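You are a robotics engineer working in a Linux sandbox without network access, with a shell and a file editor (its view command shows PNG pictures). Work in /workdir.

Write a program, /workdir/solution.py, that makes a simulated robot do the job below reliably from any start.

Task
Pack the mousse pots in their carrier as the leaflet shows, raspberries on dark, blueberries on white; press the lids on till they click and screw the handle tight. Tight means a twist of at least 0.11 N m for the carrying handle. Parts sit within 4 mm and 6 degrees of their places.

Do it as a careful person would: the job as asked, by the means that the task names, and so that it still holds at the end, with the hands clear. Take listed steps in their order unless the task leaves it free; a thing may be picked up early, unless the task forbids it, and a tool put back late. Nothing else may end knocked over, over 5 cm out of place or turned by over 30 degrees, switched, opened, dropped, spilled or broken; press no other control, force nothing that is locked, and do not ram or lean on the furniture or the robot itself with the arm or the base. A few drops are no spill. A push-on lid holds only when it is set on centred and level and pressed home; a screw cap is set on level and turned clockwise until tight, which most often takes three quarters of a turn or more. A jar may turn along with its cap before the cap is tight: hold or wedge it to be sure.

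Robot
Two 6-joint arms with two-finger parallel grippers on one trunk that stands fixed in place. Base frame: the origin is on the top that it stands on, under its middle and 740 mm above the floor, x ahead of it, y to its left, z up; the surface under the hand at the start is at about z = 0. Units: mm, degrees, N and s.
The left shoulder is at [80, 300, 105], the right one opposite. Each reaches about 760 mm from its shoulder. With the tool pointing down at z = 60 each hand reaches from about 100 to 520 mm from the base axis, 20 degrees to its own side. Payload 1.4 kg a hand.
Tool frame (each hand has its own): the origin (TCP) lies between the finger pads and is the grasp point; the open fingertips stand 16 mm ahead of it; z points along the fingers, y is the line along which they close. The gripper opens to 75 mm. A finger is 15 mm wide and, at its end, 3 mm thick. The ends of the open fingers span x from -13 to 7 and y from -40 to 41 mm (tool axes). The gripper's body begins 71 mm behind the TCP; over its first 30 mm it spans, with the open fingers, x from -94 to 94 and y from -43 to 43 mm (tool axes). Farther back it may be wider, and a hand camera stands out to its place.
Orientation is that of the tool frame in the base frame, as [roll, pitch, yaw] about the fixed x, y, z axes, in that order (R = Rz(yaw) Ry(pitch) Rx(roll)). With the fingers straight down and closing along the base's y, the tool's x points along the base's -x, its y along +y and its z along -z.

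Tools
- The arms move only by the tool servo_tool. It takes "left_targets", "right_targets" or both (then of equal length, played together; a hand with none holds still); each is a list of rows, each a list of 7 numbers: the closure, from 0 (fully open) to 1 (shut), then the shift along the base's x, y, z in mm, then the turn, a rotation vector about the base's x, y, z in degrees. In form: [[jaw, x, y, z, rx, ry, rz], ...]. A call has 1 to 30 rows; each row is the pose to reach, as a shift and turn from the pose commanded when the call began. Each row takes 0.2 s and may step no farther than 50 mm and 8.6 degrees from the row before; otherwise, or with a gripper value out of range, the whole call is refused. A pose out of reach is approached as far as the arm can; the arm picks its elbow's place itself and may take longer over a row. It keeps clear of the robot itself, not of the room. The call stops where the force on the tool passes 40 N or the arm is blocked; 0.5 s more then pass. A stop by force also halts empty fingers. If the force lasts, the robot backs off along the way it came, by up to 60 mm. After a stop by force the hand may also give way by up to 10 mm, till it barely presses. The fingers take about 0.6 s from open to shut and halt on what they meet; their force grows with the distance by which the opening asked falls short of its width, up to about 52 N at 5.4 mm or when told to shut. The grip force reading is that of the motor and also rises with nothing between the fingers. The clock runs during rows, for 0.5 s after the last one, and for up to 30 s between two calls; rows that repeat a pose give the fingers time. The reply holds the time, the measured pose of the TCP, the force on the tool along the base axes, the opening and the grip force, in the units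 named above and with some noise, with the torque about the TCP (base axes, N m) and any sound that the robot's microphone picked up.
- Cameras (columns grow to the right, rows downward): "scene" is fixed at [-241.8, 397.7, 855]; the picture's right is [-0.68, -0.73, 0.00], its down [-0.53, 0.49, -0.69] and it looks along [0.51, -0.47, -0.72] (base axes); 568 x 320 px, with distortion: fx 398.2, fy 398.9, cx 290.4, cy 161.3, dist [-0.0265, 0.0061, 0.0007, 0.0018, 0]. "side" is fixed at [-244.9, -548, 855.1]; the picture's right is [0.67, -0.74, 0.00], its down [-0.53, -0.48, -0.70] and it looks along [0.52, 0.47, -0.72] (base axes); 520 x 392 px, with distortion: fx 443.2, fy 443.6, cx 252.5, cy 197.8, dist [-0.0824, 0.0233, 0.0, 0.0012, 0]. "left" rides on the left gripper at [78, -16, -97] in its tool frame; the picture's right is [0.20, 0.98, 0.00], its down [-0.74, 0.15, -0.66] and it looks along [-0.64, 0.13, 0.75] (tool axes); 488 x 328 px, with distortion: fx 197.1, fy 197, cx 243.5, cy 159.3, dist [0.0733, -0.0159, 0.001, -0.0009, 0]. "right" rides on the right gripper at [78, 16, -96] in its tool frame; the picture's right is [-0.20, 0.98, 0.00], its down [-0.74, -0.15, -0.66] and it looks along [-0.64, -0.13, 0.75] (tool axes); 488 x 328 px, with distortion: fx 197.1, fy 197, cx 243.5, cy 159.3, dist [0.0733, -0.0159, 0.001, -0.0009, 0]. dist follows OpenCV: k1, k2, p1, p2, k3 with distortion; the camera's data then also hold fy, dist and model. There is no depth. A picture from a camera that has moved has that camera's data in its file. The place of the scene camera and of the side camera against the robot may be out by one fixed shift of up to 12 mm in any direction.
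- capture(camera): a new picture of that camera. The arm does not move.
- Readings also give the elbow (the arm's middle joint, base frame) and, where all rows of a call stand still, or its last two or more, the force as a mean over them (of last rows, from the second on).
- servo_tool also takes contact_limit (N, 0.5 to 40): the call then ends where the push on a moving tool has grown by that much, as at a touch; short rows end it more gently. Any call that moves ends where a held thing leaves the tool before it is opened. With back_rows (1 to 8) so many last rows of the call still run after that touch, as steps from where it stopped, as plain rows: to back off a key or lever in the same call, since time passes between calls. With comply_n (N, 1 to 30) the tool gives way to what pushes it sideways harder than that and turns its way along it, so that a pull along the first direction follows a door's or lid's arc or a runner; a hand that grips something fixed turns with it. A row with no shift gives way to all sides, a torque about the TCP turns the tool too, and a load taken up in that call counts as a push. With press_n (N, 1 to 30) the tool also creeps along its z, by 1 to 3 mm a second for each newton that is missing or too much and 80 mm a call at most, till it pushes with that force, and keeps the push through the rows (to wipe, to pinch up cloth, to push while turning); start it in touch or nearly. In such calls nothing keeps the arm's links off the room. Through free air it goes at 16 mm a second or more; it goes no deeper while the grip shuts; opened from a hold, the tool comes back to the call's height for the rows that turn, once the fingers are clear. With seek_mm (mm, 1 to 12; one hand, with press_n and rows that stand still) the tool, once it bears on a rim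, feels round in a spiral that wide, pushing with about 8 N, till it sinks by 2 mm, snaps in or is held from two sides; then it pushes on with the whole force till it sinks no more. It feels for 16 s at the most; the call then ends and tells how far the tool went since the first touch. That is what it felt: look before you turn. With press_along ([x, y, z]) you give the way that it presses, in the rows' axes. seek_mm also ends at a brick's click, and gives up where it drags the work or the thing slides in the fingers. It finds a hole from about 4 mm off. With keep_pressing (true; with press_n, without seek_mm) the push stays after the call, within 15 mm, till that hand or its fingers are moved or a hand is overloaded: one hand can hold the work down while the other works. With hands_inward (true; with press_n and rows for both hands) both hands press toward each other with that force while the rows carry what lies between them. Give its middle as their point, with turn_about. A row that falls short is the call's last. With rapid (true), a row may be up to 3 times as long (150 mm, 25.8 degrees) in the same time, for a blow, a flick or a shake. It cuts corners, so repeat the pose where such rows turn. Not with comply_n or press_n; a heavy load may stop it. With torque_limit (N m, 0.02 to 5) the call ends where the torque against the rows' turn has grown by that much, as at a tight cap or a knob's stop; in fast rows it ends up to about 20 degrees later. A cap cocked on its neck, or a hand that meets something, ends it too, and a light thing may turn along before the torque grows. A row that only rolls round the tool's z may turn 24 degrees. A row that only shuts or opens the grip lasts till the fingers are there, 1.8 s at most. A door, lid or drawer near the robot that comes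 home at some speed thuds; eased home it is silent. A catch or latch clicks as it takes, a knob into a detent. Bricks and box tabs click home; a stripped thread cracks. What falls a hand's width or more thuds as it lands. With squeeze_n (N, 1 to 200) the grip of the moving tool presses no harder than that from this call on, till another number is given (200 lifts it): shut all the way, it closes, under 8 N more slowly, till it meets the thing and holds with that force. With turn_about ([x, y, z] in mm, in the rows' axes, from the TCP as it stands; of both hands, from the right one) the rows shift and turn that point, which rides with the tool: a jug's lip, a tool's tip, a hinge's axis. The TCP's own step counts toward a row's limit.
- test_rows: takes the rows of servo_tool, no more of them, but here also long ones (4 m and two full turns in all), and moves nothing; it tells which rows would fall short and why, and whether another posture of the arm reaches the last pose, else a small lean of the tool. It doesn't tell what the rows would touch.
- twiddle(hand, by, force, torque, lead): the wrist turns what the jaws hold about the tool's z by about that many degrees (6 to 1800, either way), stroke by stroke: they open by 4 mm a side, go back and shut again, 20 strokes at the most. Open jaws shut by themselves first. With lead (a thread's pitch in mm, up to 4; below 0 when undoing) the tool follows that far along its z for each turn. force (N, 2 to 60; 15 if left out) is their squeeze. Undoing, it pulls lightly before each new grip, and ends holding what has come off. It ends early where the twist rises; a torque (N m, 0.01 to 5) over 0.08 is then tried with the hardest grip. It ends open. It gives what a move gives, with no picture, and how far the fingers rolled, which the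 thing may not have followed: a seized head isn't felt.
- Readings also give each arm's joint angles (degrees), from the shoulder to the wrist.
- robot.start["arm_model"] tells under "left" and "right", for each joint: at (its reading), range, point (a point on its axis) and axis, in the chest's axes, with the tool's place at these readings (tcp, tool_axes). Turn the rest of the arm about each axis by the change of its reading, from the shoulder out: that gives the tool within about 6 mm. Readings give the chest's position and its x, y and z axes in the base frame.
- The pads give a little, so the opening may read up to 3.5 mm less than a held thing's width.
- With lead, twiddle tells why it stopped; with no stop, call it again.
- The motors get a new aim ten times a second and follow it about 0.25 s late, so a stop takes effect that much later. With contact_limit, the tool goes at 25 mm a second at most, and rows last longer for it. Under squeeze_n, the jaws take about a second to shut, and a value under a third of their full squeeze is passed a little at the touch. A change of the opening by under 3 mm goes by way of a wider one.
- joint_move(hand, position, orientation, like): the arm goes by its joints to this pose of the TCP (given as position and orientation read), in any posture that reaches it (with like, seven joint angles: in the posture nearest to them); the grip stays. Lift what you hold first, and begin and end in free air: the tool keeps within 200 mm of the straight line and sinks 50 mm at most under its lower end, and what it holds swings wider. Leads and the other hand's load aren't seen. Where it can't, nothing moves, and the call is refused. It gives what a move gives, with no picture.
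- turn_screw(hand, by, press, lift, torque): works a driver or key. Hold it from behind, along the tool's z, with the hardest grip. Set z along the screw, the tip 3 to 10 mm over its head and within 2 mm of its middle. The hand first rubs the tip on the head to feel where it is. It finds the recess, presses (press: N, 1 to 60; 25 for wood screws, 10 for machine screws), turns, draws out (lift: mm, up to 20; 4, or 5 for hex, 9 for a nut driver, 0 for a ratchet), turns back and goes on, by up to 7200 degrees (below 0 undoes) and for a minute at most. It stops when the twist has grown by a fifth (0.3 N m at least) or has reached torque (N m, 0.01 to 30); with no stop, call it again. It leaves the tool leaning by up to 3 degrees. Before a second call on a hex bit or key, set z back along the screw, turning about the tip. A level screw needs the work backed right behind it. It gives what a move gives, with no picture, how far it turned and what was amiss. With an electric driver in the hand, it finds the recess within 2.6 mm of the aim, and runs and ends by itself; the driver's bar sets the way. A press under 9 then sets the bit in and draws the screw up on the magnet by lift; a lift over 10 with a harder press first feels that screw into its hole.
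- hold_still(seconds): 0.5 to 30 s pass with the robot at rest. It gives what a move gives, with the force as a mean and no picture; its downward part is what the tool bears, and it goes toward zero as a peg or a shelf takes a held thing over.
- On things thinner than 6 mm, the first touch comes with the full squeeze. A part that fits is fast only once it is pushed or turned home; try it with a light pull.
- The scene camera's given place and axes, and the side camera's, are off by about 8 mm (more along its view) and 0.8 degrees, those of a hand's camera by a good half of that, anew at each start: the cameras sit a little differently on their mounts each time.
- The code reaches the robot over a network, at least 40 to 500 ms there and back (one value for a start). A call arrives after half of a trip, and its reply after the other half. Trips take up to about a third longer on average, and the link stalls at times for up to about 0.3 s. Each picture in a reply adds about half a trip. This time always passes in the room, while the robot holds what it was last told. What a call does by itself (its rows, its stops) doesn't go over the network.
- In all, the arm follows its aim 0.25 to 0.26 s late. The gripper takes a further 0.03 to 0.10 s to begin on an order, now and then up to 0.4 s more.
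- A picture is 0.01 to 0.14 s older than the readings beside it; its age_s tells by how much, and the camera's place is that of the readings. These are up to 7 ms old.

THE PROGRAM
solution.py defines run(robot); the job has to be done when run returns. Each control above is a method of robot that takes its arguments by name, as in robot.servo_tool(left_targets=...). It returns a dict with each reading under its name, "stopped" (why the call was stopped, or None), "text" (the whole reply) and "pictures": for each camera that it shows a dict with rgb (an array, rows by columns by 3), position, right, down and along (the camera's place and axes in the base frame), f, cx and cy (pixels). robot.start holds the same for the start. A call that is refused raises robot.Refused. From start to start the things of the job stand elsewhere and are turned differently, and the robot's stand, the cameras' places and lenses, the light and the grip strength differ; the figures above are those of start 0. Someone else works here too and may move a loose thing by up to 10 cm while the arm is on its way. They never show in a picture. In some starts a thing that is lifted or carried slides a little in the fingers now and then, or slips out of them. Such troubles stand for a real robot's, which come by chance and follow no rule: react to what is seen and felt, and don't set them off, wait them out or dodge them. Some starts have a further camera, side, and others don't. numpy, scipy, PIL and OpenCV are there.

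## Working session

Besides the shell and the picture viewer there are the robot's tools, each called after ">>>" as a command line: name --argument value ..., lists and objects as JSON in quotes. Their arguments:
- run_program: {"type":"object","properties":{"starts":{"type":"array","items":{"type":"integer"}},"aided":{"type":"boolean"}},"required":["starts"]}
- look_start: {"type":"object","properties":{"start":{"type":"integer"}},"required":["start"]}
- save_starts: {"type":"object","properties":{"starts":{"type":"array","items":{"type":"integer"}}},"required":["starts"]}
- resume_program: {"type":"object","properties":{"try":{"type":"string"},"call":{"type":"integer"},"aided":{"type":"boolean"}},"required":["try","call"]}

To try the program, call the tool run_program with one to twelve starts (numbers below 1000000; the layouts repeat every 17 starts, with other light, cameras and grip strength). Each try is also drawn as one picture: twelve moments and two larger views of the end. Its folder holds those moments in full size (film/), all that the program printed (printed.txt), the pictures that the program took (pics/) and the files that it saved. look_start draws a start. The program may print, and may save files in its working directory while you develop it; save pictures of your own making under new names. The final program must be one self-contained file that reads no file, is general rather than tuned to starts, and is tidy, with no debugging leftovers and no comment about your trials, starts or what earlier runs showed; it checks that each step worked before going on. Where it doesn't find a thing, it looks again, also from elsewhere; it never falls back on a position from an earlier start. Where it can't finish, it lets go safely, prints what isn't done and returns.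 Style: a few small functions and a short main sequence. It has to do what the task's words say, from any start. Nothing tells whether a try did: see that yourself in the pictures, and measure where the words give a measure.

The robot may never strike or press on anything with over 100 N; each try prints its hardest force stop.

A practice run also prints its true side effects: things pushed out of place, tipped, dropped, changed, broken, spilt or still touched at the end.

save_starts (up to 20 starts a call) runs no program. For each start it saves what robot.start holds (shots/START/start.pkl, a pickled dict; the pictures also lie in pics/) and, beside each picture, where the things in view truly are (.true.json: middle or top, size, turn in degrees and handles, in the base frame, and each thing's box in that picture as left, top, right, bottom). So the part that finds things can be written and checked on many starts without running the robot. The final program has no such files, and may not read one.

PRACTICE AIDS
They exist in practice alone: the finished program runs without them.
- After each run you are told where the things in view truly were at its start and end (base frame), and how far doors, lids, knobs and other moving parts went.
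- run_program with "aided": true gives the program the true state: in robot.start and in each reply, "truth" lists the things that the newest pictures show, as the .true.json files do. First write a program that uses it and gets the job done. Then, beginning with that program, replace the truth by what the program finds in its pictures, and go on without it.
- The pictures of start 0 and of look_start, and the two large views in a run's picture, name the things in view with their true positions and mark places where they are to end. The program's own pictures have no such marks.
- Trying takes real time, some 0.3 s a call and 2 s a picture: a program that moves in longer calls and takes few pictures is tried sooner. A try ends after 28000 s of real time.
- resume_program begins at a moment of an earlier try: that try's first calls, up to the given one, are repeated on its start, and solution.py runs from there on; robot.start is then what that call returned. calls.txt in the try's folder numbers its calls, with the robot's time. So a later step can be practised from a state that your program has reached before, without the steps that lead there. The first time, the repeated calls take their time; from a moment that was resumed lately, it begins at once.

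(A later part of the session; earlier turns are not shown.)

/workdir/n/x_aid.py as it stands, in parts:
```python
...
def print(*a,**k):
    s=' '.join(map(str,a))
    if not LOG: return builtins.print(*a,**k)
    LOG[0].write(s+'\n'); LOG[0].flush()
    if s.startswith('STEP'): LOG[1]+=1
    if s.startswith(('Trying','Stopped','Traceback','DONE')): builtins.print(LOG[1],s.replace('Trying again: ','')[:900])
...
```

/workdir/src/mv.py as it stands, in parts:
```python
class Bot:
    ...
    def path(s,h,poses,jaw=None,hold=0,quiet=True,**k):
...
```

```bash
cd /workdir; cp final_035.py good_035.py; cat tools/pm.py; ls runs/035_start340/pics | grep png | tail -8; ls runs/035_start340; head -5 runs/035_start340/calls.txt | cut -c1-250; tail -22 runs/035_start340/calls.txt | cut -c1-250
```

```text
# pm.py RUN a b [step] : montage of the program's pictures a..b (index in order) -> v/a.png
import sys,glob,cv2,numpy as np,os
fs=sorted([f for f in glob.glob(f'runs/{sys.argv[1]}/pics/*.png') if not os.path.basename(f).startswith('000_')],key=lambda f:int(os.path.basename(f).split('_')[0]))
caps=[l.split() for l in open(f'runs/{sys.argv[1]}/calls.txt') if 'capture' in l]
print(len(fs),len(caps))
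idx=list(range(len(fs)))[slice(*map(int,sys.argv[2:]))] if ',' not in sys.argv[2] else list(map(int,sys.argv[2].strip(',').split(',')))
n=6 if len(idx)>12 else 3; W=1464//n; ims=[]
for i in idx:
    im=cv2.resize(cv2.imread(fs[i]),(W,W*328//488),interpolation=cv2.INTER_AREA); cv2.putText(im,f'{i} #{caps[i][0]} {caps[i][1]}',(3,14),0,.45,(0,255,255)); ims.append(im)
while len(ims)%n: ims.append(ims[0]*0)
cv2.imwrite('v/a.png',np.vstack([np.hstack(ims[i:i+n]) for i in range(0,len(ims),n)]))
938_right.png
944_right.png
961_right.png
964_right.png
975_right.png
981_right.png
987_right.png
999_right.png
calls.txt
film
film.png
pics
printed.txt
solution.py
1 2.1 s servo_tool
2 2.3 s test_rows
3 5.5 s servo_tool
4 6.8 s hold_still
5 7.0 s capture
1067 1633.4 s servo_tool
1068 1634.8 s servo_tool
1069 1636.2 s servo_tool
1070 1637.5 s servo_tool
1071 1638.9 s servo_tool
1072 1640.3 s servo_tool
1073 1641.7 s servo_tool
1074 1642.6 s servo_tool
1075 1644.2 s servo_tool
1076 1651.0 s servo_tool
1077 1652.1 s servo_tool
1078 1653.3 s servo_tool
1079 1654.4 s servo_tool
1080 1655.6 s servo_tool
1081 1658.0 s servo_tool
1082 1658.9 s servo_tool
1083 1659.9 s servo_tool
1084 1661.5 s servo_tool
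1085 1665.2 s servo_tool
1086 1667.0 s servo_tool
1087 1667.5 s test_rows
1088 1674.1 s servo_tool
```

View /workdir/runs/035_start340/film.png

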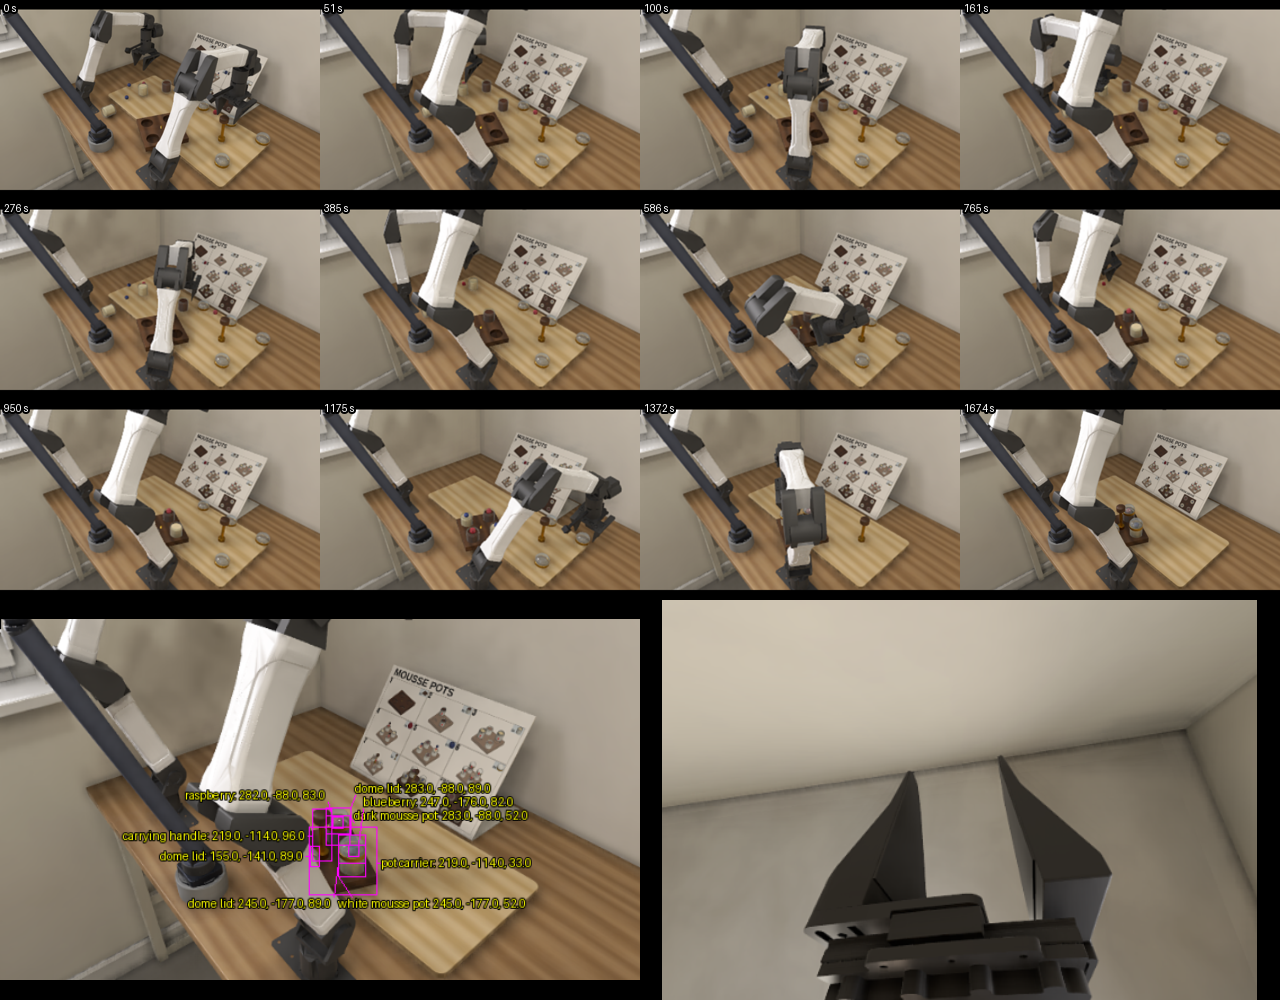

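```bash
cd /workdir && rm -f v/a.png v/b.png; python3 tools/pm.py 035_start340 -6 999; cp v/a.png v/b.png; cat > tools/s6.py <<'E'
import sys,glob,cv2,numpy as np,os
ims=[]
for run in sorted(glob.glob(f'runs/{sys.argv[1]}_*')):
    fs=sorted([f for f in glob.glob(f'{run}/pics/*.png') if not os.path.basename(f).startswith('000_')],key=lambda f:int(os.path.basename(f).split('_')[0]))
    im=cv2.imread(fs[-1])[:230,50:430][::-1,::-1].copy(); cv2.putText(im,run.split('start')[1],(3,220),0,.6,(0,255,255)); ims.append(im)
while len(ims)%4: ims.append(ims[0]*0)
cv2.imwrite('v/a.png',np.vstack([np.hstack(ims[i:i+4]) for i in range(0,len(ims),4)]))
E
python3 tools/s6.py 035
```

```text
128 128
```

View /workdir/v/b.png

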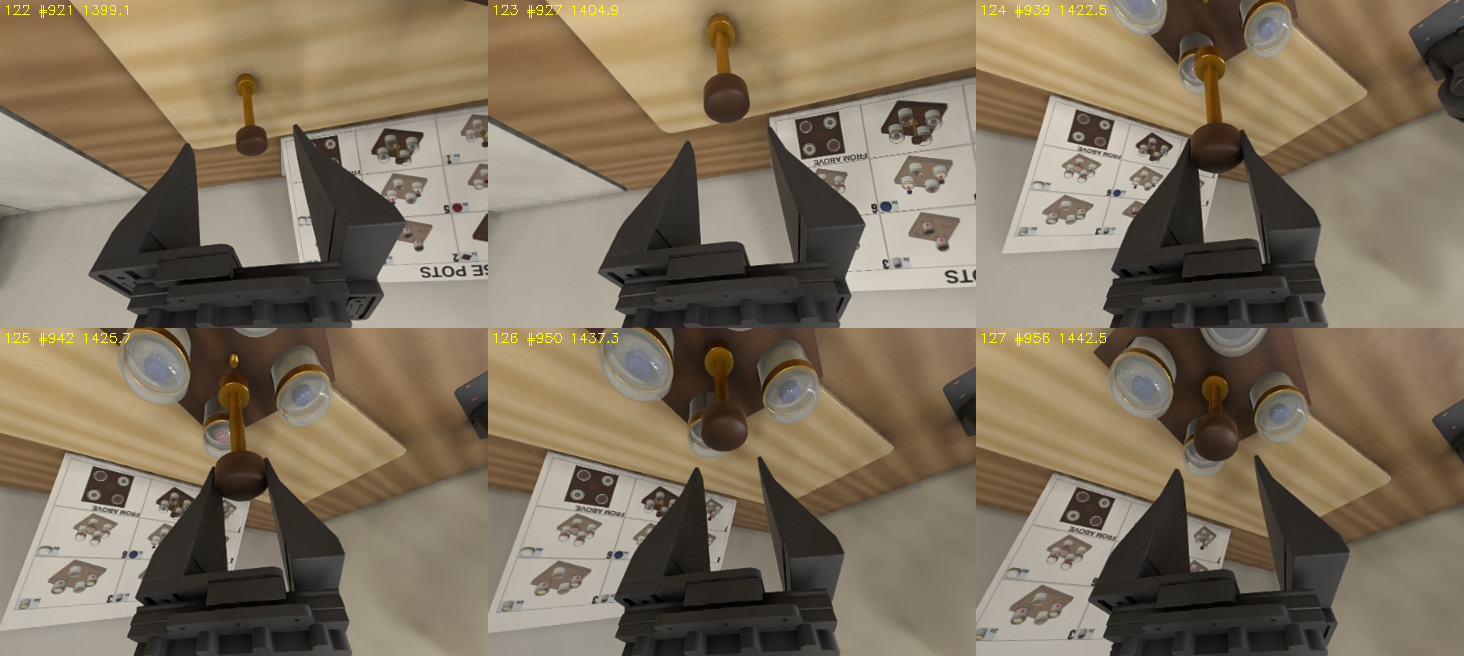

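View /workdir/v/a.png

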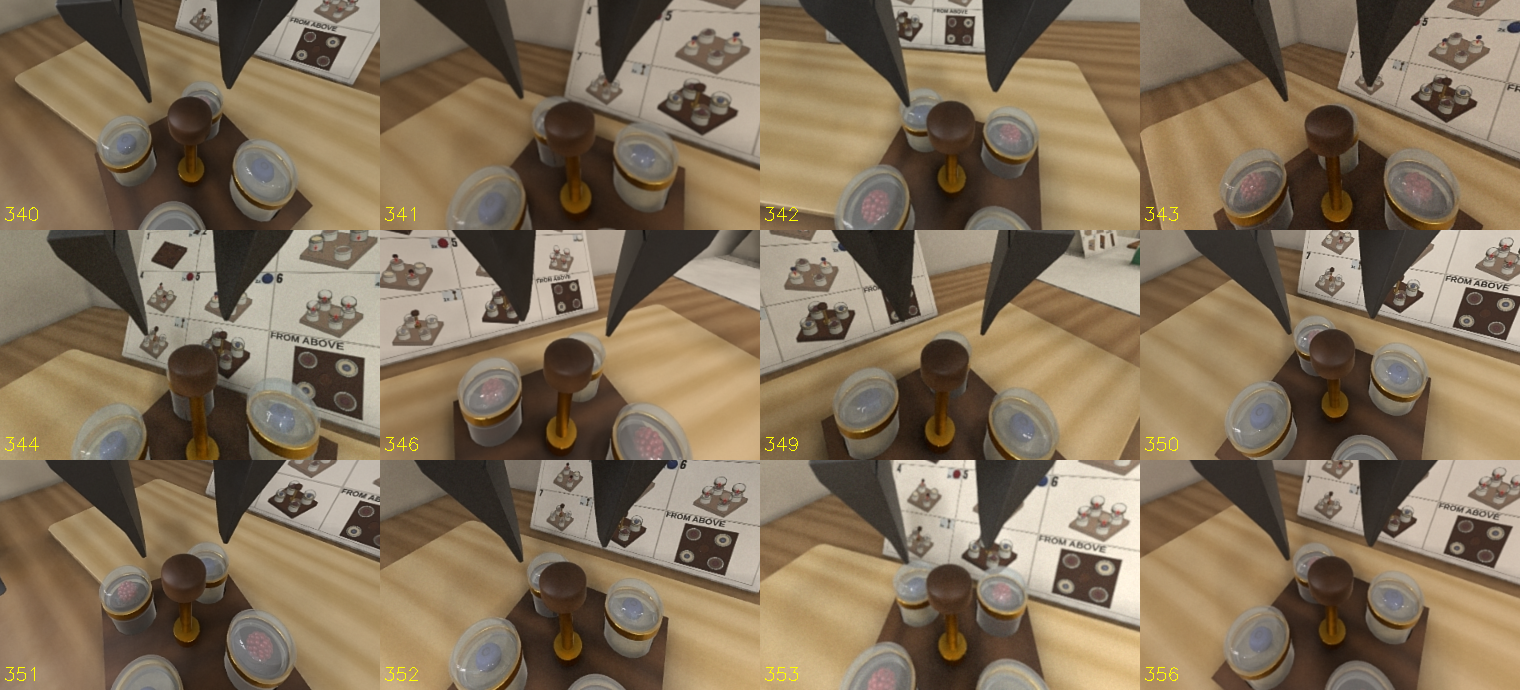

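```bash
cd /workdir && rm -f v/a.png v/b.png; python3 tools/pm.py 035_start340 116 122; cp v/a.png v/b.png; python3 tools/pm.py 035_start353 22 58; for s in 340 341 342 343 344 346 349 350 351 352 353 356; do echo == $s; awk 'NF>4' runs/035_start$s/calls.txt | cut -c1-160 | head -8; done
```

```text
128 128
126 126
== 340
== 341
== 342
== 343
== 344
== 346
== 349
== 350
== 351
== 352
== 353
== 356
```

View /workdir/v/b.png

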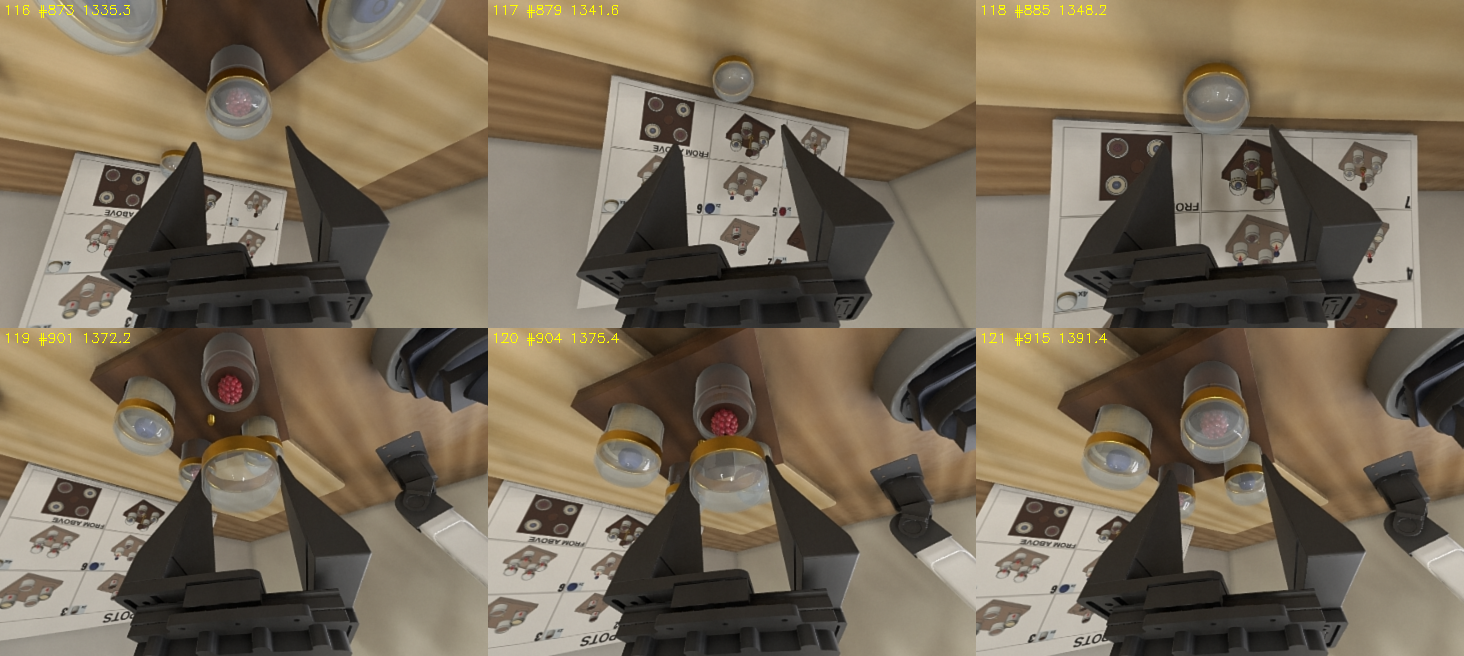

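View /workdir/v/a.png

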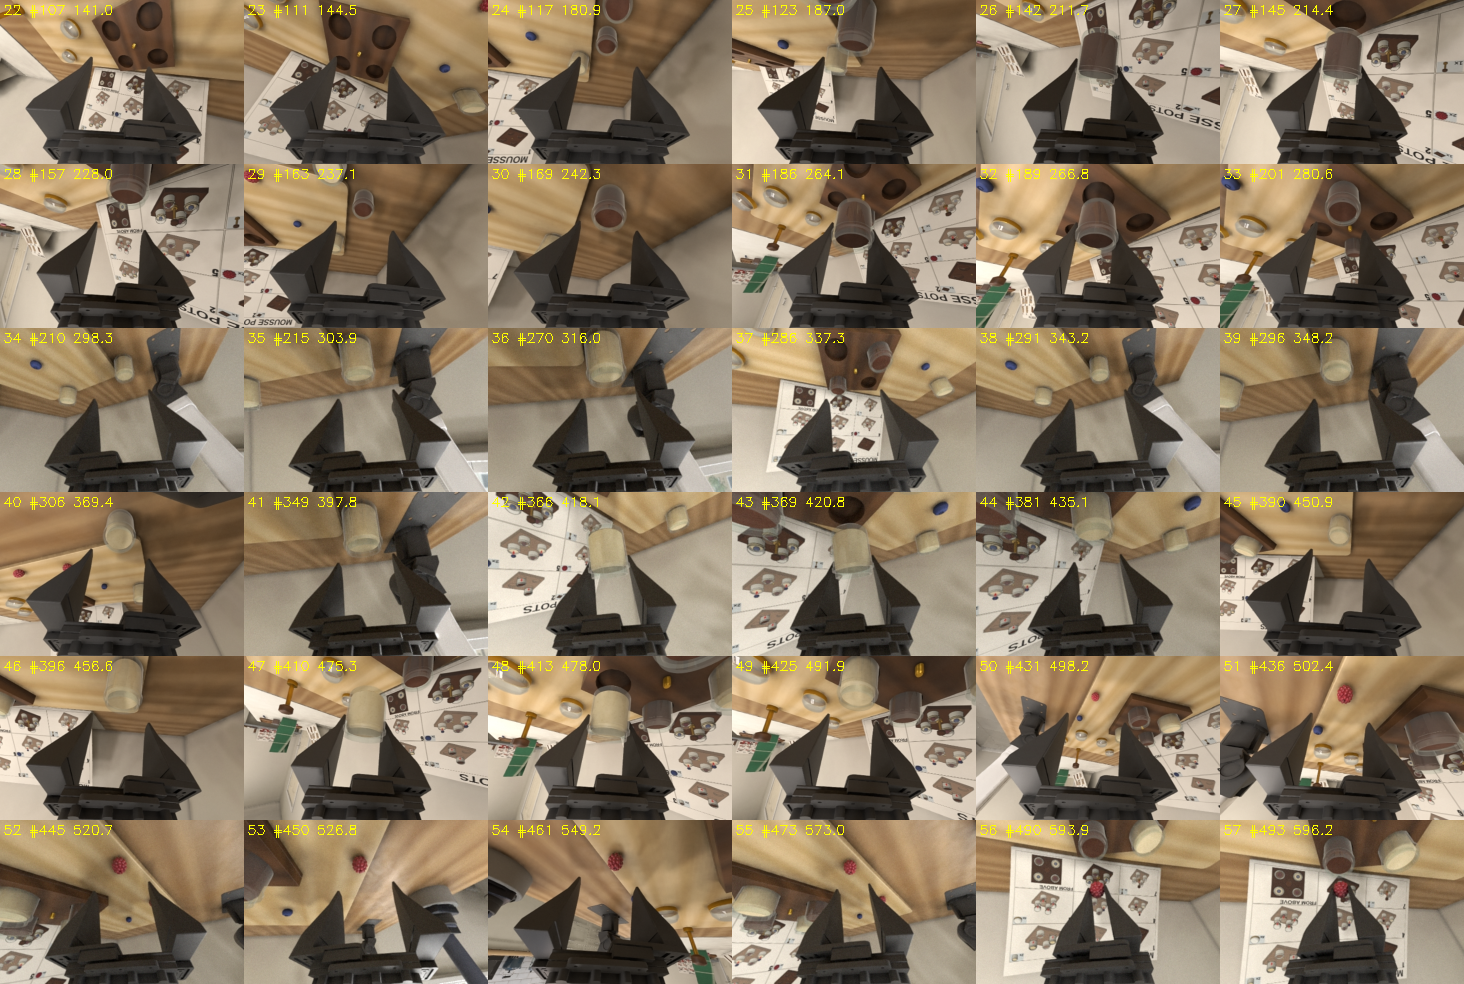

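```bash
cd /workdir && cmp solution.py good_035.py; python3 -c "print([s%17 for s in (510005,510007,510008,510014,510015,510000,510002,510003,510011,510013,510016,510009)])"
```

```text
[5, 7, 8, 14, 15, 0, 2, 3, 11, 13, 16, 9]
```

>>> run_program --starts '[510005,510007,510008,510014,510015,510000,510002,510003,510011,510013,510016,510009]' --aided false

```text
start 510005: the program ran to its end; ended at 636 s after 358 calls; force stops 0; side effects: none; picture: runs/036_start510005/film.png
truly, at the start (base frame, mm): pot carrier middle [229.0, 226.0, 33.0], turned -99.0 degrees; dark mousse pot middle [474.0, 367.0, 44.0], turned -50.0 degrees; raspberry middle [274.0, 532.0, 25.0], turned -116.0 degrees; white mousse pot middle [201.0, 401.0, 44.0], turned -108.0 degrees; blueberry middle [452.0, 582.0, 24.0], turned 124.0 degrees; white mousse pot middle [196.0, 677.0, 26.0], turned -168.0 degrees; blueberry middle [154.0, 511.0, 9.0], turned 79.0 degrees; dark mousse pot middle [391.0, 363.0, 44.0], turned -169.0 degrees; raspberry middle [355.0, 292.0, 25.0], turned 166.0 degrees; dome lid middle [481.0, 240.0, 31.0], turned -4.0 degrees; dome lid middle [373.0, -58.0, 31.0], turned 139.0 degrees; dome lid middle [556.0, -39.0, 16.0], turned 113.0 degrees; dome lid middle [179.0, -18.0, 26.0], turned 58.0 degrees; carrying handle middle [490.0, 59.0, 72.0], turned 81.0 degrees; maple board middle [353.0, 240.0, 8.0], turned -90.0 degrees; mousse pot leaflet middle [633.0, 241.0, 133.0], turned -89.0 degrees
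truly, at the end (base frame, mm): pot carrier middle [229.0, 226.0, 33.0], turned -99.0 degrees; dark mousse pot middle [474.0, 367.0, 44.0], turned -50.0 degrees; raspberry middle [274.0, 532.0, 25.0], turned -116.0 degrees; white mousse pot middle [201.0, 401.0, 44.0], turned -108.0 degrees; blueberry middle [452.0, 582.0, 24.0], turned 124.0 degrees; white mousse pot middle [196.0, 677.0, 26.0], turned -168.0 degrees; blueberry middle [154.0, 511.0, 9.0], turned 79.0 degrees; dark mousse pot middle [391.0, 363.0, 44.0], turned -169.0 degrees; raspberry middle [355.0, 292.0, 25.0], turned 166.0 degrees; dome lid middle [481.0, 240.0, 31.0], turned -4.0 degrees; dome lid middle [373.0, -58.0, 31.0], turned 139.0 degrees; dome lid middle [556.0, -39.0, 16.0], turned 113.0 degrees; dome lid middle [179.0, -18.0, 26.0], turned 58.0 degrees; carrying handle middle [490.0, 59.0, 72.0], turned 81.0 degrees; maple board middle [353.0, 240.0, 8.0], turned -90.0 degrees
Trying again: the right arm finds no clear way.
Trying again: the right arm finds no clear way.
Trying again: the right arm finds no clear way.
Trying again: the right arm finds no clear way.
Trying again: the right arm finds no clear way.
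Trying again: the right arm finds no clear way.
Trying again: the right arm finds no clear way.
Trying again: the right arm finds no clear way.
Trying again: the right arm finds no clear way.
Trying again: the right arm finds no clear way.
Trying again: the right arm finds no clear way.
Trying again: the right arm finds no clear way.
Trying again: the right arm finds no clear way.
Trying again: the right arm finds no clear way.
Trying again: the right arm finds no clear way.
Trying again: the right arm finds no clear way.
Trying again: the right arm finds no clear way.
Trying again: the right arm finds no clear way.
Trying again: the right arm finds no clear way.
Trying again: the right arm finds no clear way.
Trying again: the right arm finds no clear way.
Trying again: the right arm finds no clear way.
Trying again: the right arm finds no clear way.
Trying again: the right arm finds no clear way.
Trying again: a dark pot could not be packed.
Trying again: a dark pot could not be packed.
Stopped: a dark pot could not be packed. Not done: packing a dark pot, packing a dark pot, packing a white pot, packing a white pot, packing a raspberry, packing a raspberry, packing a blueberry, packing a blueberry, packing a lid, packing a lid, packing a lid, packing a lid, packing a handle, tightening the handle.
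Trying again: the right arm finds no clear way.
Trying again: the right arm finds no clear way.
The arms stay where they are: the right arm finds no clear way.

start 510007: the program ran to its end; ended at 1845 s after 1093 calls; force stops 0; side effects: none; picture: runs/036_start510007/film.png
truly, at the start (base frame, mm): pot carrier middle [268.0, -106.0, 33.0], turned 101.0 degrees; dark mousse pot middle [342.0, 110.0, 44.0], turned -150.0 degrees; raspberry middle [506.0, 194.0, 25.0], turned 170.0 degrees; white mousse pot middle [329.0, 289.0, 44.0], turned 150.0 degrees; blueberry middle [303.0, 37.0, 24.0], turned -15.0 degrees; white mousse pot middle [226.0, 35.0, 44.0], turned 178.0 degrees; blueberry middle [480.0, 272.0, 24.0], turned -157.0 degrees; dark mousse pot middle [221.0, 349.0, 29.0], turned 167.0 degrees; raspberry middle [347.0, 210.0, 25.0], turned -149.0 degrees; dome lid middle [541.0, -330.0, 24.0], turned -72.0 degrees; dome lid middle [373.0, -424.0, 31.0], turned -70.0 degrees; dome lid middle [428.0, -52.0, 31.0], turned 101.0 degrees; dome lid middle [479.0, -150.0, 31.0], turned 126.0 degrees; carrying handle middle [334.0, -337.0, 72.0], turned -160.0 degrees; maple board middle [354.0, -75.0, 8.0], turned -89.0 degrees; mousse pot leaflet middle [640.0, -60.0, 133.0], turned -90.0 degrees
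truly, at the end (base frame, mm): pot carrier middle [268.0, -106.0, 33.0], turned 101.0 degrees; dark mousse pot middle [228.0, -164.0, 52.0], turned -165.0 degrees; raspberry middle [228.0, -164.0, 83.0], turned 121.0 degrees; white mousse pot middle [324.0, -144.0, 52.0], turned 91.0 degrees; blueberry middle [210.0, -68.0, 82.0], turned -33.0 degrees; white mousse pot middle [210.0, -67.0, 52.0], turned 175.0 degrees; blueberry middle [323.0, -145.0, 82.0], turned 153.0 degrees; dark mousse pot middle [308.0, -48.0, 52.0], turned 78.0 degrees; raspberry middle [307.0, -47.0, 83.0], turned 169.0 degrees; dome lid middle [308.0, -48.0, 89.0], turned -38.0 degrees; dome lid middle [228.0, -163.0, 89.0], turned -13.0 degrees; dome lid middle [324.0, -144.0, 89.0], turned 96.0 degrees; dome lid middle [210.0, -67.0, 89.0], turned 166.0 degrees; carrying handle middle [268.0, -106.0, 96.0], turned -109.0 degrees
Trying again: the dark pot slipped out of the fingers.

start 510008: the program ran to its end; ended at 2217 s after 1509 calls; force stops 0; side effects: none; picture: runs/036_start510008/film.png
truly, at the start (base frame, mm): pot carrier middle [330.0, -92.0, 33.0], turned -87.0 degrees; dark mousse pot middle [392.0, 200.0, 44.0], turned 44.0 degrees; raspberry middle [341.0, 104.0, 25.0], turned -50.0 degrees; white mousse pot middle [559.0, 209.0, 26.0], turned 92.0 degrees; blueberry middle [203.0, 8.0, 24.0], turned 172.0 degrees; white mousse pot middle [219.0, 241.0, 44.0], turned -109.0 degrees; blueberry middle [353.0, 297.0, 10.0], turned 6.0 degrees; dark mousse pot middle [164.0, -87.0, 29.0], turned -138.0 degrees; raspberry middle [332.0, -242.0, 25.0], turned -51.0 degrees; dome lid middle [480.0, -245.0, 31.0], turned 7.0 degrees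; dome lid middle [251.0, -335.0, 31.0], turned -55.0 degrees; dome lid middle [266.0, -234.0, 31.0], turned -22.0 degrees; dome lid middle [180.0, -225.0, 25.0], turned -7.0 degrees; carrying handle middle [510.0, -371.0, 72.0], turned 152.0 degrees; maple board middle [350.0, -91.0, 8.0], turned -87.0 degrees; mousse pot leaflet middle [652.0, -130.0, 133.0], turned -90.0 degrees
truly, at the end (base frame, mm): pot carrier middle [329.0, -92.0, 33.0], turned -87.0 degrees; dark mousse pot middle [375.0, -41.0, 52.0], turned 18.0 degrees; raspberry middle [281.0, -145.0, 83.0], turned 32.0 degrees; white mousse pot middle [279.0, -45.0, 52.0], turned 59.0 degrees; blueberry middle [279.0, -44.0, 82.0], turned -64.0 degrees; white mousse pot middle [382.0, -139.0, 52.0], turned -137.0 degrees; blueberry middle [382.0, -140.0, 82.0], turned -145.0 degrees; dark mousse pot middle [282.0, -144.0, 52.0], turned -171.0 degrees; raspberry middle [376.0, -40.0, 83.0], turned -18.0 degrees; dome lid middle [279.0, -45.0, 89.0], turned 4.0 degrees; dome lid middle [375.0, -41.0, 89.0], turned 10.0 degrees; dome lid middle [282.0, -144.0, 89.0], turned -37.0 degrees; dome lid middle [382.0, -139.0, 89.0], turned 19.0 degrees; carrying handle middle [329.0, -92.0, 96.0], turned -154.0 degrees
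Trying again: the raspberry is off its place.
Trying again: the blueberry is off its place.
Trying again: the blueberry is off its place.

start 510014: the program ran to its end; ended at 1898 s after 1129 calls; force stops 0; side effects: none; picture: runs/036_start510014/film.png
truly, at the start (base frame, mm): pot carrier middle [276.0, -62.0, 33.0], turned 173.0 degrees; dark mousse pot middle [488.0, 118.0, 44.0], turned -174.0 degrees; raspberry middle [323.0, 208.0, 25.0], turned 178.0 degrees; white mousse pot middle [336.0, 272.0, 44.0], turned -97.0 degrees; blueberry middle [521.0, 180.0, 10.0], turned 5.0 degrees; white mousse pot middle [121.0, 97.0, 26.0], turned 92.0 degrees; blueberry middle [274.0, 157.0, 24.0], turned -46.0 degrees; dark mousse pot middle [201.0, 236.0, 44.0], turned -77.0 degrees; raspberry middle [410.0, 194.0, 25.0], turned 30.0 degrees; dome lid middle [460.0, -73.0, 31.0], turned -71.0 degrees; dome lid middle [391.0, -327.0, 31.0], turned -119.0 degrees; dome lid middle [478.0, -166.0, 31.0], turned 75.0 degrees; dome lid middle [263.0, -234.0, 31.0], turned -51.0 degrees; carrying handle middle [186.0, -214.0, 72.0], turned -61.0 degrees; maple board middle [342.0, -77.0, 8.0], turned -92.0 degrees; mousse pot leaflet middle [650.0, -76.0, 133.0], turned -89.0 degrees
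truly, at the end (base frame, mm): pot carrier middle [275.0, -62.0, 33.0], turned 173.0 degrees; dark mousse pot middle [318.0, -116.0, 52.0], turned 150.0 degrees; raspberry middle [231.0, -9.0, 83.0], turned 131.0 degrees; white mousse pot middle [220.0, -104.0, 52.0], turned -160.0 degrees; blueberry middle [328.0, -20.0, 82.0], turned -21.0 degrees; white mousse pot middle [328.0, -20.0, 52.0], turned 177.0 degrees; blueberry middle [220.0, -104.0, 82.0], turned -83.0 degrees; dark mousse pot middle [231.0, -8.0, 52.0], turned -134.0 degrees; raspberry middle [318.0, -117.0, 83.0], turned -7.0 degrees; dome lid middle [328.0, -20.0, 89.0], turned -67.0 degrees; dome lid middle [231.0, -8.0, 89.0], turned -54.0 degrees; dome lid middle [220.0, -104.0, 89.0], turned 91.0 degrees; dome lid middle [318.0, -116.0, 89.0], turned 30.0 degrees; carrying handle middle [275.0, -62.0, 96.0], turned -50.0 degrees

start 510015: the program ran to its end; ended at 2536 s after 1504 calls; force stops 0; side effects: none; picture: runs/036_start510015/film.png
truly, at the start (base frame, mm): pot carrier middle [333.0, 39.0, 33.0], turned -90.0 degrees; dark mousse pot middle [214.0, 440.0, 35.0], turned 72.0 degrees; raspberry middle [498.0, 144.0, 25.0], turned 170.0 degrees; white mousse pot middle [168.0, 228.0, 29.0], turned 0.0 degrees; blueberry middle [370.0, 190.0, 24.0], turned -127.0 degrees; white mousse pot middle [385.0, 395.0, 44.0], turned -103.0 degrees; blueberry middle [529.0, 279.0, 9.0], turned -148.0 degrees; dark mousse pot middle [158.0, 315.0, 29.0], turned 70.0 degrees; raspberry middle [313.0, 443.0, 10.0], turned 118.0 degrees; dome lid middle [415.0, -304.0, 31.0], turned -161.0 degrees; dome lid middle [349.0, -181.0, 31.0], turned -166.0 degrees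; dome lid middle [196.0, 60.0, 31.0], turned 91.0 degrees; dome lid middle [502.0, -268.0, 31.0], turned 18.0 degrees; carrying handle middle [165.0, -120.0, 57.0], turned 27.0 degrees; maple board middle [353.0, 39.0, 8.0], turned -90.0 degrees; mousse pot leaflet middle [630.0, 34.0, 133.0], turned -90.0 degrees
truly, at the end (base frame, mm): pot carrier middle [333.0, 40.0, 33.0], turned -90.0 degrees; dark mousse pot middle [382.0, 88.0, 52.0], turned -24.0 degrees; raspberry middle [283.0, -8.0, 83.0], turned 120.0 degrees; white mousse pot middle [381.0, -9.0, 52.0], turned -34.0 degrees; blueberry middle [283.0, 89.0, 82.0], turned -148.0 degrees; white mousse pot middle [284.0, 89.0, 52.0], turned -159.0 degrees; blueberry middle [381.0, -8.0, 82.0], turned -178.0 degrees; dark mousse pot middle [282.0, -8.0, 52.0], turned -34.0 degrees; raspberry middle [381.0, 86.0, 83.0], turned 53.0 degrees; dome lid middle [381.0, -9.0, 89.0], turned -116.0 degrees; dome lid middle [282.0, -8.0, 89.0], turned -125.0 degrees; dome lid middle [382.0, 88.0, 89.0], turned 112.0 degrees; dome lid middle [284.0, 89.0, 89.0], turned -58.0 degrees; carrying handle middle [333.0, 40.0, 96.0], turned 60.0 degrees
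Trying again: the lid slipped out of the fingers.
Trying again: a place in the carrier is not as it should be.

start 510000: the program ran to its end; ended at 1699 s after 1120 calls; force stops 0; side effects: none; picture: runs/036_start510000/film.png
truly, at the start (base frame, mm): pot carrier middle [220.0, -115.0, 33.0], turned -113.0 degrees; dark mousse pot middle [443.0, 116.0, 44.0], turned -54.0 degrees; raspberry middle [386.0, 242.0, 25.0], turned -23.0 degrees; white mousse pot middle [115.0, 149.0, 26.0], turned 85.0 degrees; blueberry middle [317.0, 284.0, 24.0], turned 116.0 degrees; white mousse pot middle [329.0, 169.0, 44.0], turned -59.0 degrees; blueberry middle [242.0, 190.0, 24.0], turned 178.0 degrees; dark mousse pot middle [397.0, -59.0, 44.0], turned -4.0 degrees; raspberry middle [490.0, -177.0, 25.0], turned -174.0 degrees; dome lid middle [490.0, -263.0, 31.0], turned -108.0 degrees; dome lid middle [483.0, -110.0, 31.0], turned 54.0 degrees; dome lid middle [499.0, -414.0, 31.0], turned 30.0 degrees; dome lid middle [287.0, -381.0, 31.0], turned -133.0 degrees; carrying handle middle [378.0, -309.0, 73.0], turned 65.0 degrees; maple board middle [351.0, -76.0, 8.0], turned -89.0 degrees; mousse pot leaflet middle [637.0, -50.0, 133.0], turned -90.0 degrees
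truly, at the end (base frame, mm): pot carrier middle [219.0, -114.0, 33.0], turned -113.0 degrees; dark mousse pot middle [282.0, -88.0, 52.0], turned -92.0 degrees; raspberry middle [156.0, -141.0, 83.0], turned -87.0 degrees; white mousse pot middle [245.0, -177.0, 52.0], turned -65.0 degrees; blueberry middle [246.0, -177.0, 82.0], turned 44.0 degrees; white mousse pot middle [192.0, -48.0, 52.0], turned -103.0 degrees; blueberry middle [192.0, -49.0, 82.0], turned 135.0 degrees; dark mousse pot middle [155.0, -141.0, 52.0], turned 23.0 degrees; raspberry middle [280.0, -88.0, 83.0], turned -147.0 degrees; dome lid middle [282.0, -88.0, 89.0], turned -16.0 degrees; dome lid middle [155.0, -141.0, 89.0], turned 90.0 degrees; dome lid middle [192.0, -48.0, 89.0], turned 89.0 degrees; dome lid middle [245.0, -177.0, 89.0], turned -130.0 degrees; carrying handle middle [219.0, -114.0, 96.0], turned 111.0 degrees
Trying again: what looked like a lid is none.

start 510002: the program ran to its end; ended at 2543 s after 1824 calls; force stops 0; side effects: none; picture: runs/036_start510002/film.png
truly, at the start (base frame, mm): pot carrier middle [235.0, -225.0, 33.0], turned 171.0 degrees; dark mousse pot middle [317.0, 129.0, 44.0], turned 83.0 degrees; raspberry middle [215.0, 31.0, 25.0], turned -115.0 degrees; white mousse pot middle [436.0, 299.0, 44.0], turned -44.0 degrees; blueberry middle [317.0, 258.0, 24.0], turned 3.0 degrees; white mousse pot middle [169.0, 257.0, 35.0], turned 38.0 degrees; blueberry middle [279.0, 345.0, 9.0], turned 45.0 degrees; dark mousse pot middle [141.0, 164.0, 26.0], turned 104.0 degrees; raspberry middle [494.0, -26.0, 25.0], turned 139.0 degrees; dome lid middle [203.0, -73.0, 31.0], turned 107.0 degrees; dome lid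 middle [346.0, -428.0, 31.0], turned 173.0 degrees; dome lid middle [487.0, -105.0, 31.0], turned 145.0 degrees; dome lid middle [239.0, -396.0, 31.0], turned -159.0 degrees; carrying handle middle [453.0, -223.0, 72.0], turned -17.0 degrees; maple board middle [358.0, -70.0, 8.0], turned -90.0 degrees; mousse pot leaflet middle [642.0, -60.0, 133.0], turned -90.0 degrees
truly, at the end (base frame, mm): pot carrier middle [235.0, -224.0, 33.0], turned 171.0 degrees; dark mousse pot middle [194.0, -167.0, 52.0], turned 35.0 degrees; raspberry middle [275.0, -281.0, 83.0], turned 175.0 degrees; white mousse pot middle [178.0, -265.0, 52.0], turned -150.0 degrees; blueberry middle [290.0, -181.0, 82.0], turned -19.0 degrees; white mousse pot middle [290.0, -182.0, 52.0], turned 179.0 degrees; blueberry middle [179.0, -265.0, 82.0], turned -128.0 degrees; dark mousse pot middle [275.0, -280.0, 52.0], turned -135.0 degrees; raspberry middle [194.0, -167.0, 83.0], turned 111.0 degrees; dome lid middle [275.0, -280.0, 89.0], turned 54.0 degrees; dome lid middle [178.0, -265.0, 89.0], turned -168.0 degrees; dome lid middle [194.0, -167.0, 89.0], turned 151.0 degrees; dome lid middle [290.0, -182.0, 89.0], turned -110.0 degrees; carrying handle middle [235.0, -224.0, 96.0], turned -5.0 degrees
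Trying again: the dark pot slipped out of the fingers.
Trying again: the blueberry slipped out of the fingers.

start 510003: the program ran to its end; ended at 1630 s after 1095 calls; force stops 0; side effects: none; picture: runs/036_start510003/film.png
truly, at the start (base frame, mm): pot carrier middle [315.0, 29.0, 33.0], turned 175.0 degrees; dark mousse pot middle [474.0, 50.0, 44.0], turned 73.0 degrees; raspberry middle [449.0, 165.0, 25.0], turned 151.0 degrees; white mousse pot middle [316.0, 371.0, 44.0], turned 75.0 degrees; blueberry middle [325.0, 273.0, 24.0], turned -7.0 degrees; white mousse pot middle [500.0, 357.0, 44.0], turned 172.0 degrees; blueberry middle [405.0, 276.0, 24.0], turned 48.0 degrees; dark mousse pot middle [159.0, 200.0, 29.0], turned -131.0 degrees; raspberry middle [216.0, -148.0, 25.0], turned -62.0 degrees; dome lid middle [317.0, -251.0, 31.0], turned 6.0 degrees; dome lid middle [470.0, -310.0, 31.0], turned -85.0 degrees; dome lid middle [172.0, 18.0, 24.0], turned 67.0 degrees; dome lid middle [480.0, -151.0, 31.0], turned -120.0 degrees; carrying handle middle [170.0, -83.0, 57.0], turned 130.0 degrees; maple board middle [353.0, 40.0, 8.0], turned -90.0 degrees; mousse pot leaflet middle [636.0, 20.0, 133.0], turned -89.0 degrees
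truly, at the end (base frame, mm): pot carrier middle [315.0, 29.0, 33.0], turned 175.0 degrees; dark mousse pot middle [269.0, 82.0, 52.0], turned 60.0 degrees; raspberry middle [359.0, -24.0, 83.0], turned 125.0 degrees; white mousse pot middle [261.0, -15.0, 52.0], turned -15.0 degrees; blueberry middle [260.0, -16.0, 82.0], turned -62.0 degrees; white mousse pot middle [367.0, 73.0, 52.0], turned 127.0 degrees; blueberry middle [365.0, 73.0, 82.0], turned 12.0 degrees; dark mousse pot middle [359.0, -23.0, 52.0], turned -157.0 degrees; raspberry middle [268.0, 82.0, 83.0], turned 179.0 degrees; dome lid middle [269.0, 82.0, 89.0], turned 55.0 degrees; dome lid middle [367.0, 73.0, 89.0], turned -30.0 degrees; dome lid middle [261.0, -15.0, 89.0], turned 69.0 degrees; dome lid middle [359.0, -23.0, 89.0], turned -95.0 degrees; carrying handle middle [315.0, 29.0, 96.0], turned 157.0 degrees
Trying again: the raspberry is off its place.

start 510011: the program ran to its end; ended at 1817 s after 1121 calls; force stops 0; side effects: none; picture: runs/036_start510011/film.png
truly, at the start (base frame, mm): pot carrier middle [214.0, -72.0, 33.0], turned 153.0 degrees; dark mousse pot middle [353.0, 129.0, 44.0], turned 134.0 degrees; raspberry middle [500.0, 140.0, 25.0], turned -105.0 degrees; white mousse pot middle [444.0, 49.0, 44.0], turned 52.0 degrees; blueberry middle [361.0, 29.0, 24.0], turned -77.0 degrees; white mousse pot middle [385.0, 304.0, 44.0], turned -62.0 degrees; blueberry middle [264.0, 335.0, 9.0], turned -111.0 degrees; dark mousse pot middle [392.0, -41.0, 44.0], turned -150.0 degrees; raspberry middle [146.0, 120.0, 10.0], turned -90.0 degrees; dome lid middle [259.0, -405.0, 31.0], turned -37.0 degrees; dome lid middle [473.0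, -216.0, 31.0], turned 42.0 degrees; dome lid middle [379.0, -260.0, 31.0], turned -135.0 degrees; dome lid middle [492.0, -125.0, 31.0], turned 148.0 degrees; carrying handle middle [335.0, -365.0, 31.0], turned -152.0 degrees; maple board middle [353.0, -60.0, 8.0], turned -90.0 degrees; mousse pot leaflet middle [640.0, -60.0, 133.0], turned -90.0 degrees
truly, at the end (base frame, mm): pot carrier middle [210.0, -71.0, 33.0], turned 141.0 degrees; dark mousse pot middle [204.0, -3.0, 52.0], turned 84.0 degrees; raspberry middle [216.0, -140.0, 83.0], turned -130.0 degrees; white mousse pot middle [279.0, -65.0, 52.0], turned 23.0 degrees; blueberry middle [142.0, -78.0, 82.0], turned -116.0 degrees; white mousse pot middle [141.0, -79.0, 52.0], turned -145.0 degrees; blueberry middle [277.0, -66.0, 82.0], turned 130.0 degrees; dark mousse pot middle [217.0, -139.0, 52.0], turned -159.0 degrees; raspberry middle [204.0, -3.0, 83.0], turned 155.0 degrees; dome lid middle [141.0, -79.0, 89.0], turned 31.0 degrees; dome lid middle [279.0, -65.0, 89.0], turned 69.0 degrees; dome lid middle [204.0, -3.0, 89.0], turned -83.0 degrees; dome lid middle [217.0, -139.0, 89.0], turned 167.0 degrees; carrying handle middle [210.0, -71.0, 96.0], turned -126.0 degrees
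Trying again: what looked like a raspberry is none.

start 510013: the program ran to its end; ended at 2224 s after 1383 calls; force stops 0; side effects: none; picture: runs/036_start510013/film.png
truly, at the start (base frame, mm): pot carrier middle [395.0, -89.0, 33.0], turned -166.0 degrees; dark mousse pot middle [227.0, 302.0, 29.0], turned 86.0 degrees; raspberry middle [226.0, 66.0, 25.0], turned -166.0 degrees; white mousse pot middle [166.0, 229.0, 29.0], turned -91.0 degrees; white mousse pot middle [383.0, 231.0, 44.0], turned 87.0 degrees; blueberry middle [341.0, 116.0, 24.0], turned 108.0 degrees; dark mousse pot middle [305.0, 298.0, 29.0], turned -6.0 degrees; dome lid middle [179.0, -386.0, 26.0], turned 75.0 degrees; dome lid middle [245.0, -282.0, 31.0], turned 5.0 degrees; dome lid middle [459.0, -383.0, 31.0], turned 7.0 degrees; dome lid middle [354.0, -293.0, 31.0], turned 176.0 degrees; carrying handle middle [291.0, -469.0, 72.0], turned 52.0 degrees; maple board middle [353.0, -110.0, 8.0], turned -90.0 degrees; mousse pot leaflet middle [629.0, -94.0, 133.0], turned -91.0 degrees
truly, at the end (base frame, mm): pot carrier middle [395.0, -89.0, 33.0], turned -166.0 degrees; dark mousse pot middle [335.0, -54.0, 52.0], turned -63.0 degrees; raspberry middle [335.0, -54.0, 83.0], turned 167.0 degrees; white mousse pot middle [430.0, -31.0, 52.0], turned -144.0 degrees; blueberry middle [358.0, -149.0, 82.0], turned -132.0 degrees; white mousse pot middle [359.0, -149.0, 52.0], turned 47.0 degrees; dark mousse pot middle [455.0, -126.0, 52.0], turned -24.0 degrees; raspberry middle [455.0, -125.0, 83.0], turned -68.0 degrees; dome lid middle [359.0, -149.0, 89.0], turned 96.0 degrees; dome lid middle [335.0, -54.0, 89.0], turned 60.0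 degrees; dome lid middle [430.0, -31.0, 89.0], turned 52.0 degrees; dome lid middle [455.0, -126.0, 89.0], turned -167.0 degrees; carrying handle middle [395.0, -89.0, 96.0], turned 127.0 degrees
Trying again: the dark pot slipped out of the fingers.
Trying again: the blueberry is off its place.

start 510016: the program ran to its end; ended at 1879 s after 1181 calls; force stops 0; side effects: none; picture: runs/036_start510016/film.png
truly, at the start (base frame, mm): pot carrier middle [333.0, -60.0, 33.0], turned -90.0 degrees; dark mousse pot middle [512.0, 217.0, 44.0], turned -145.0 degrees; raspberry middle [246.0, 305.0, 25.0], turned 10.0 degrees; white mousse pot middle [421.0, 113.0, 44.0], turned 29.0 degrees; blueberry middle [317.0, 303.0, 24.0], turned 133.0 degrees; white mousse pot middle [130.0, 48.0, 26.0], turned 90.0 degrees; blueberry middle [306.0, 139.0, 24.0], turned -145.0 degrees; dark mousse pot middle [417.0, 304.0, 44.0], turned 76.0 degrees; raspberry middle [501.0, -45.0, 25.0], turned -140.0 degrees; dome lid middle [218.0, -203.0, 31.0], turned 34.0 degrees; dome lid middle [459.0, -204.0, 31.0], turned -102.0 degrees; dome lid middle [472.0, -118.0, 31.0], turned 167.0 degrees; dome lid middle [327.0, -243.0, 31.0], turned 160.0 degrees; carrying handle middle [452.0, -361.0, 72.0], turned 85.0 degrees; maple board middle [353.0, -60.0, 8.0], turned -90.0 degrees; mousse pot leaflet middle [648.0, -58.0, 133.0], turned -90.0 degrees
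truly, at the end (base frame, mm): pot carrier middle [332.0, -60.0, 33.0], turned -90.0 degrees; dark mousse pot middle [284.0, -110.0, 52.0], turned 170.0 degrees; raspberry middle [285.0, -110.0, 83.0], turned -72.0 degrees; white mousse pot middle [382.0, -109.0, 52.0], turned 13.0 degrees; blueberry middle [381.0, -108.0, 82.0], turned 84.0 degrees; white mousse pot middle [283.0, -12.0, 52.0], turned 168.0 degrees; blueberry middle [284.0, -12.0, 82.0], turned -164.0 degrees; dark mousse pot middle [381.0, -11.0, 52.0], turned 23.0 degrees; raspberry middle [381.0, -12.0, 83.0], turned -120.0 degrees; dome lid middle [381.0, -11.0, 89.0], turned 11.0 degrees; dome lid middle [382.0, -109.0, 89.0], turned -106.0 degrees; dome lid middle [283.0, -12.0, 89.0], turned -173.0 degrees; dome lid middle [284.0, -110.0, 89.0], turned -155.0 degrees; carrying handle middle [332.0, -60.0, 96.0], turned 136.0 degrees
Trying again: the raspberry is off its place.

start 510009: the program ran to its end; ended at 10423 s after 4743 calls; force stops 0; side effects: mp pot1 broken; picture: runs/036_start510009/film.png
truly, at the start (base frame, mm): pot carrier middle [306.0, 5.0, 33.0], turned -180.0 degrees; dark mousse pot middle [336.0, 189.0, 44.0], turned -40.0 degrees; raspberry middle [177.0, 111.0, 10.0], turned 102.0 degrees; white mousse pot middle [130.0, 192.0, 26.0], turned -87.0 degrees; blueberry middle [265.0, 423.0, 10.0], turned -169.0 degrees; white mousse pot middle [372.0, 393.0, 44.0], turned -17.0 degrees; blueberry middle [166.0, 357.0, 9.0], turned 54.0 degrees; dark mousse pot middle [290.0, 337.0, 44.0], turned 119.0 degrees; raspberry middle [182.0, 305.0, 10.0], turned 121.0 degrees; dome lid middle [471.0, -122.0, 31.0], turned 152.0 degrees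; dome lid middle [482.0, 28.0, 31.0], turned 79.0 degrees; dome lid middle [407.0, -319.0, 31.0], turned 83.0 degrees; dome lid middle [238.0, -130.0, 31.0], turned 103.0 degrees; carrying handle middle [479.0, -276.0, 72.0], turned 66.0 degrees; maple board middle [353.0, 40.0, 8.0], turned -90.0 degrees; mousse pot leaflet middle [636.0, 52.0, 133.0], turned -92.0 degrees
truly, at the end (base frame, mm): pot carrier middle [306.0, 5.0, 33.0], turned -180.0 degrees; dark mousse pot middle [354.0, -43.0, 52.0], turned -68.0 degrees; raspberry middle [177.0, 111.0, 10.0], turned 102.0 degrees; white mousse pot middle [-9007.0, 1318.0, -60718.0], turned 1.0 degrees; blueberry middle [265.0, 423.0, 10.0], turned -169.0 degrees; white mousse pot middle [354.0, 55.0, 52.0], turned -81.0 degrees; blueberry middle [166.0, 357.0, 9.0], turned 54.0 degrees; dark mousse pot middle [256.0, 54.0, 52.0], turned 62.0 degrees; raspberry middle [182.0, 305.0, 10.0], turned 121.0 degrees; dome lid middle [471.0, -122.0, 31.0], turned 152.0 degrees; dome lid middle [407.0, -319.0, 31.0], turned 83.0 degrees; dome lid middle [238.0, -130.0, 31.0], turned 103.0 degrees; carrying handle middle [479.0, -276.0, 72.0], turned 66.0 degrees
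Trying again: the white pot slipped out of the fingers.
Trying again: the left arm was held up on its way.
Trying again: what looked like a white pot is none.
Trying again: what looked like a white pot is none.
Trying again: a white pot can't be found.
Trying again: a white pot can't be found.
Trying again: a white pot can't be found.
Trying again: a white pot can't be found.
Trying again: what looked like a white pot is none.
Trying again: what looked like a white pot is none.
Trying again: a white pot can't be found.
Trying again: a white pot can't be found.
Trying again: a white pot can't be found.
Trying again: a white pot can't be found.
Trying again: a white pot can't be found.
Trying again: a white pot can't be found.
Trying again: what looked like a white pot is none.
Trying again: a white pot can't be found.
Trying again: a white pot can't be found.
Trying again: a white pot can't be found.
Trying again: a white pot can't be found.
Trying again: a white pot can't be found.
Trying again: a white pot can't be found.
Trying again: a white pot can't be found.
Trying again: a white pot could not be packed.
Trying again: a white pot could not be packed.
Stopped: a white pot could not be packed. Not done: packing a white pot, packing a raspberry, packing a raspberry, packing a blueberry, packing a blueberry, packing a lid, packing a lid, packing a lid, packing a lid, packing a handle, tightening the handle.
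```

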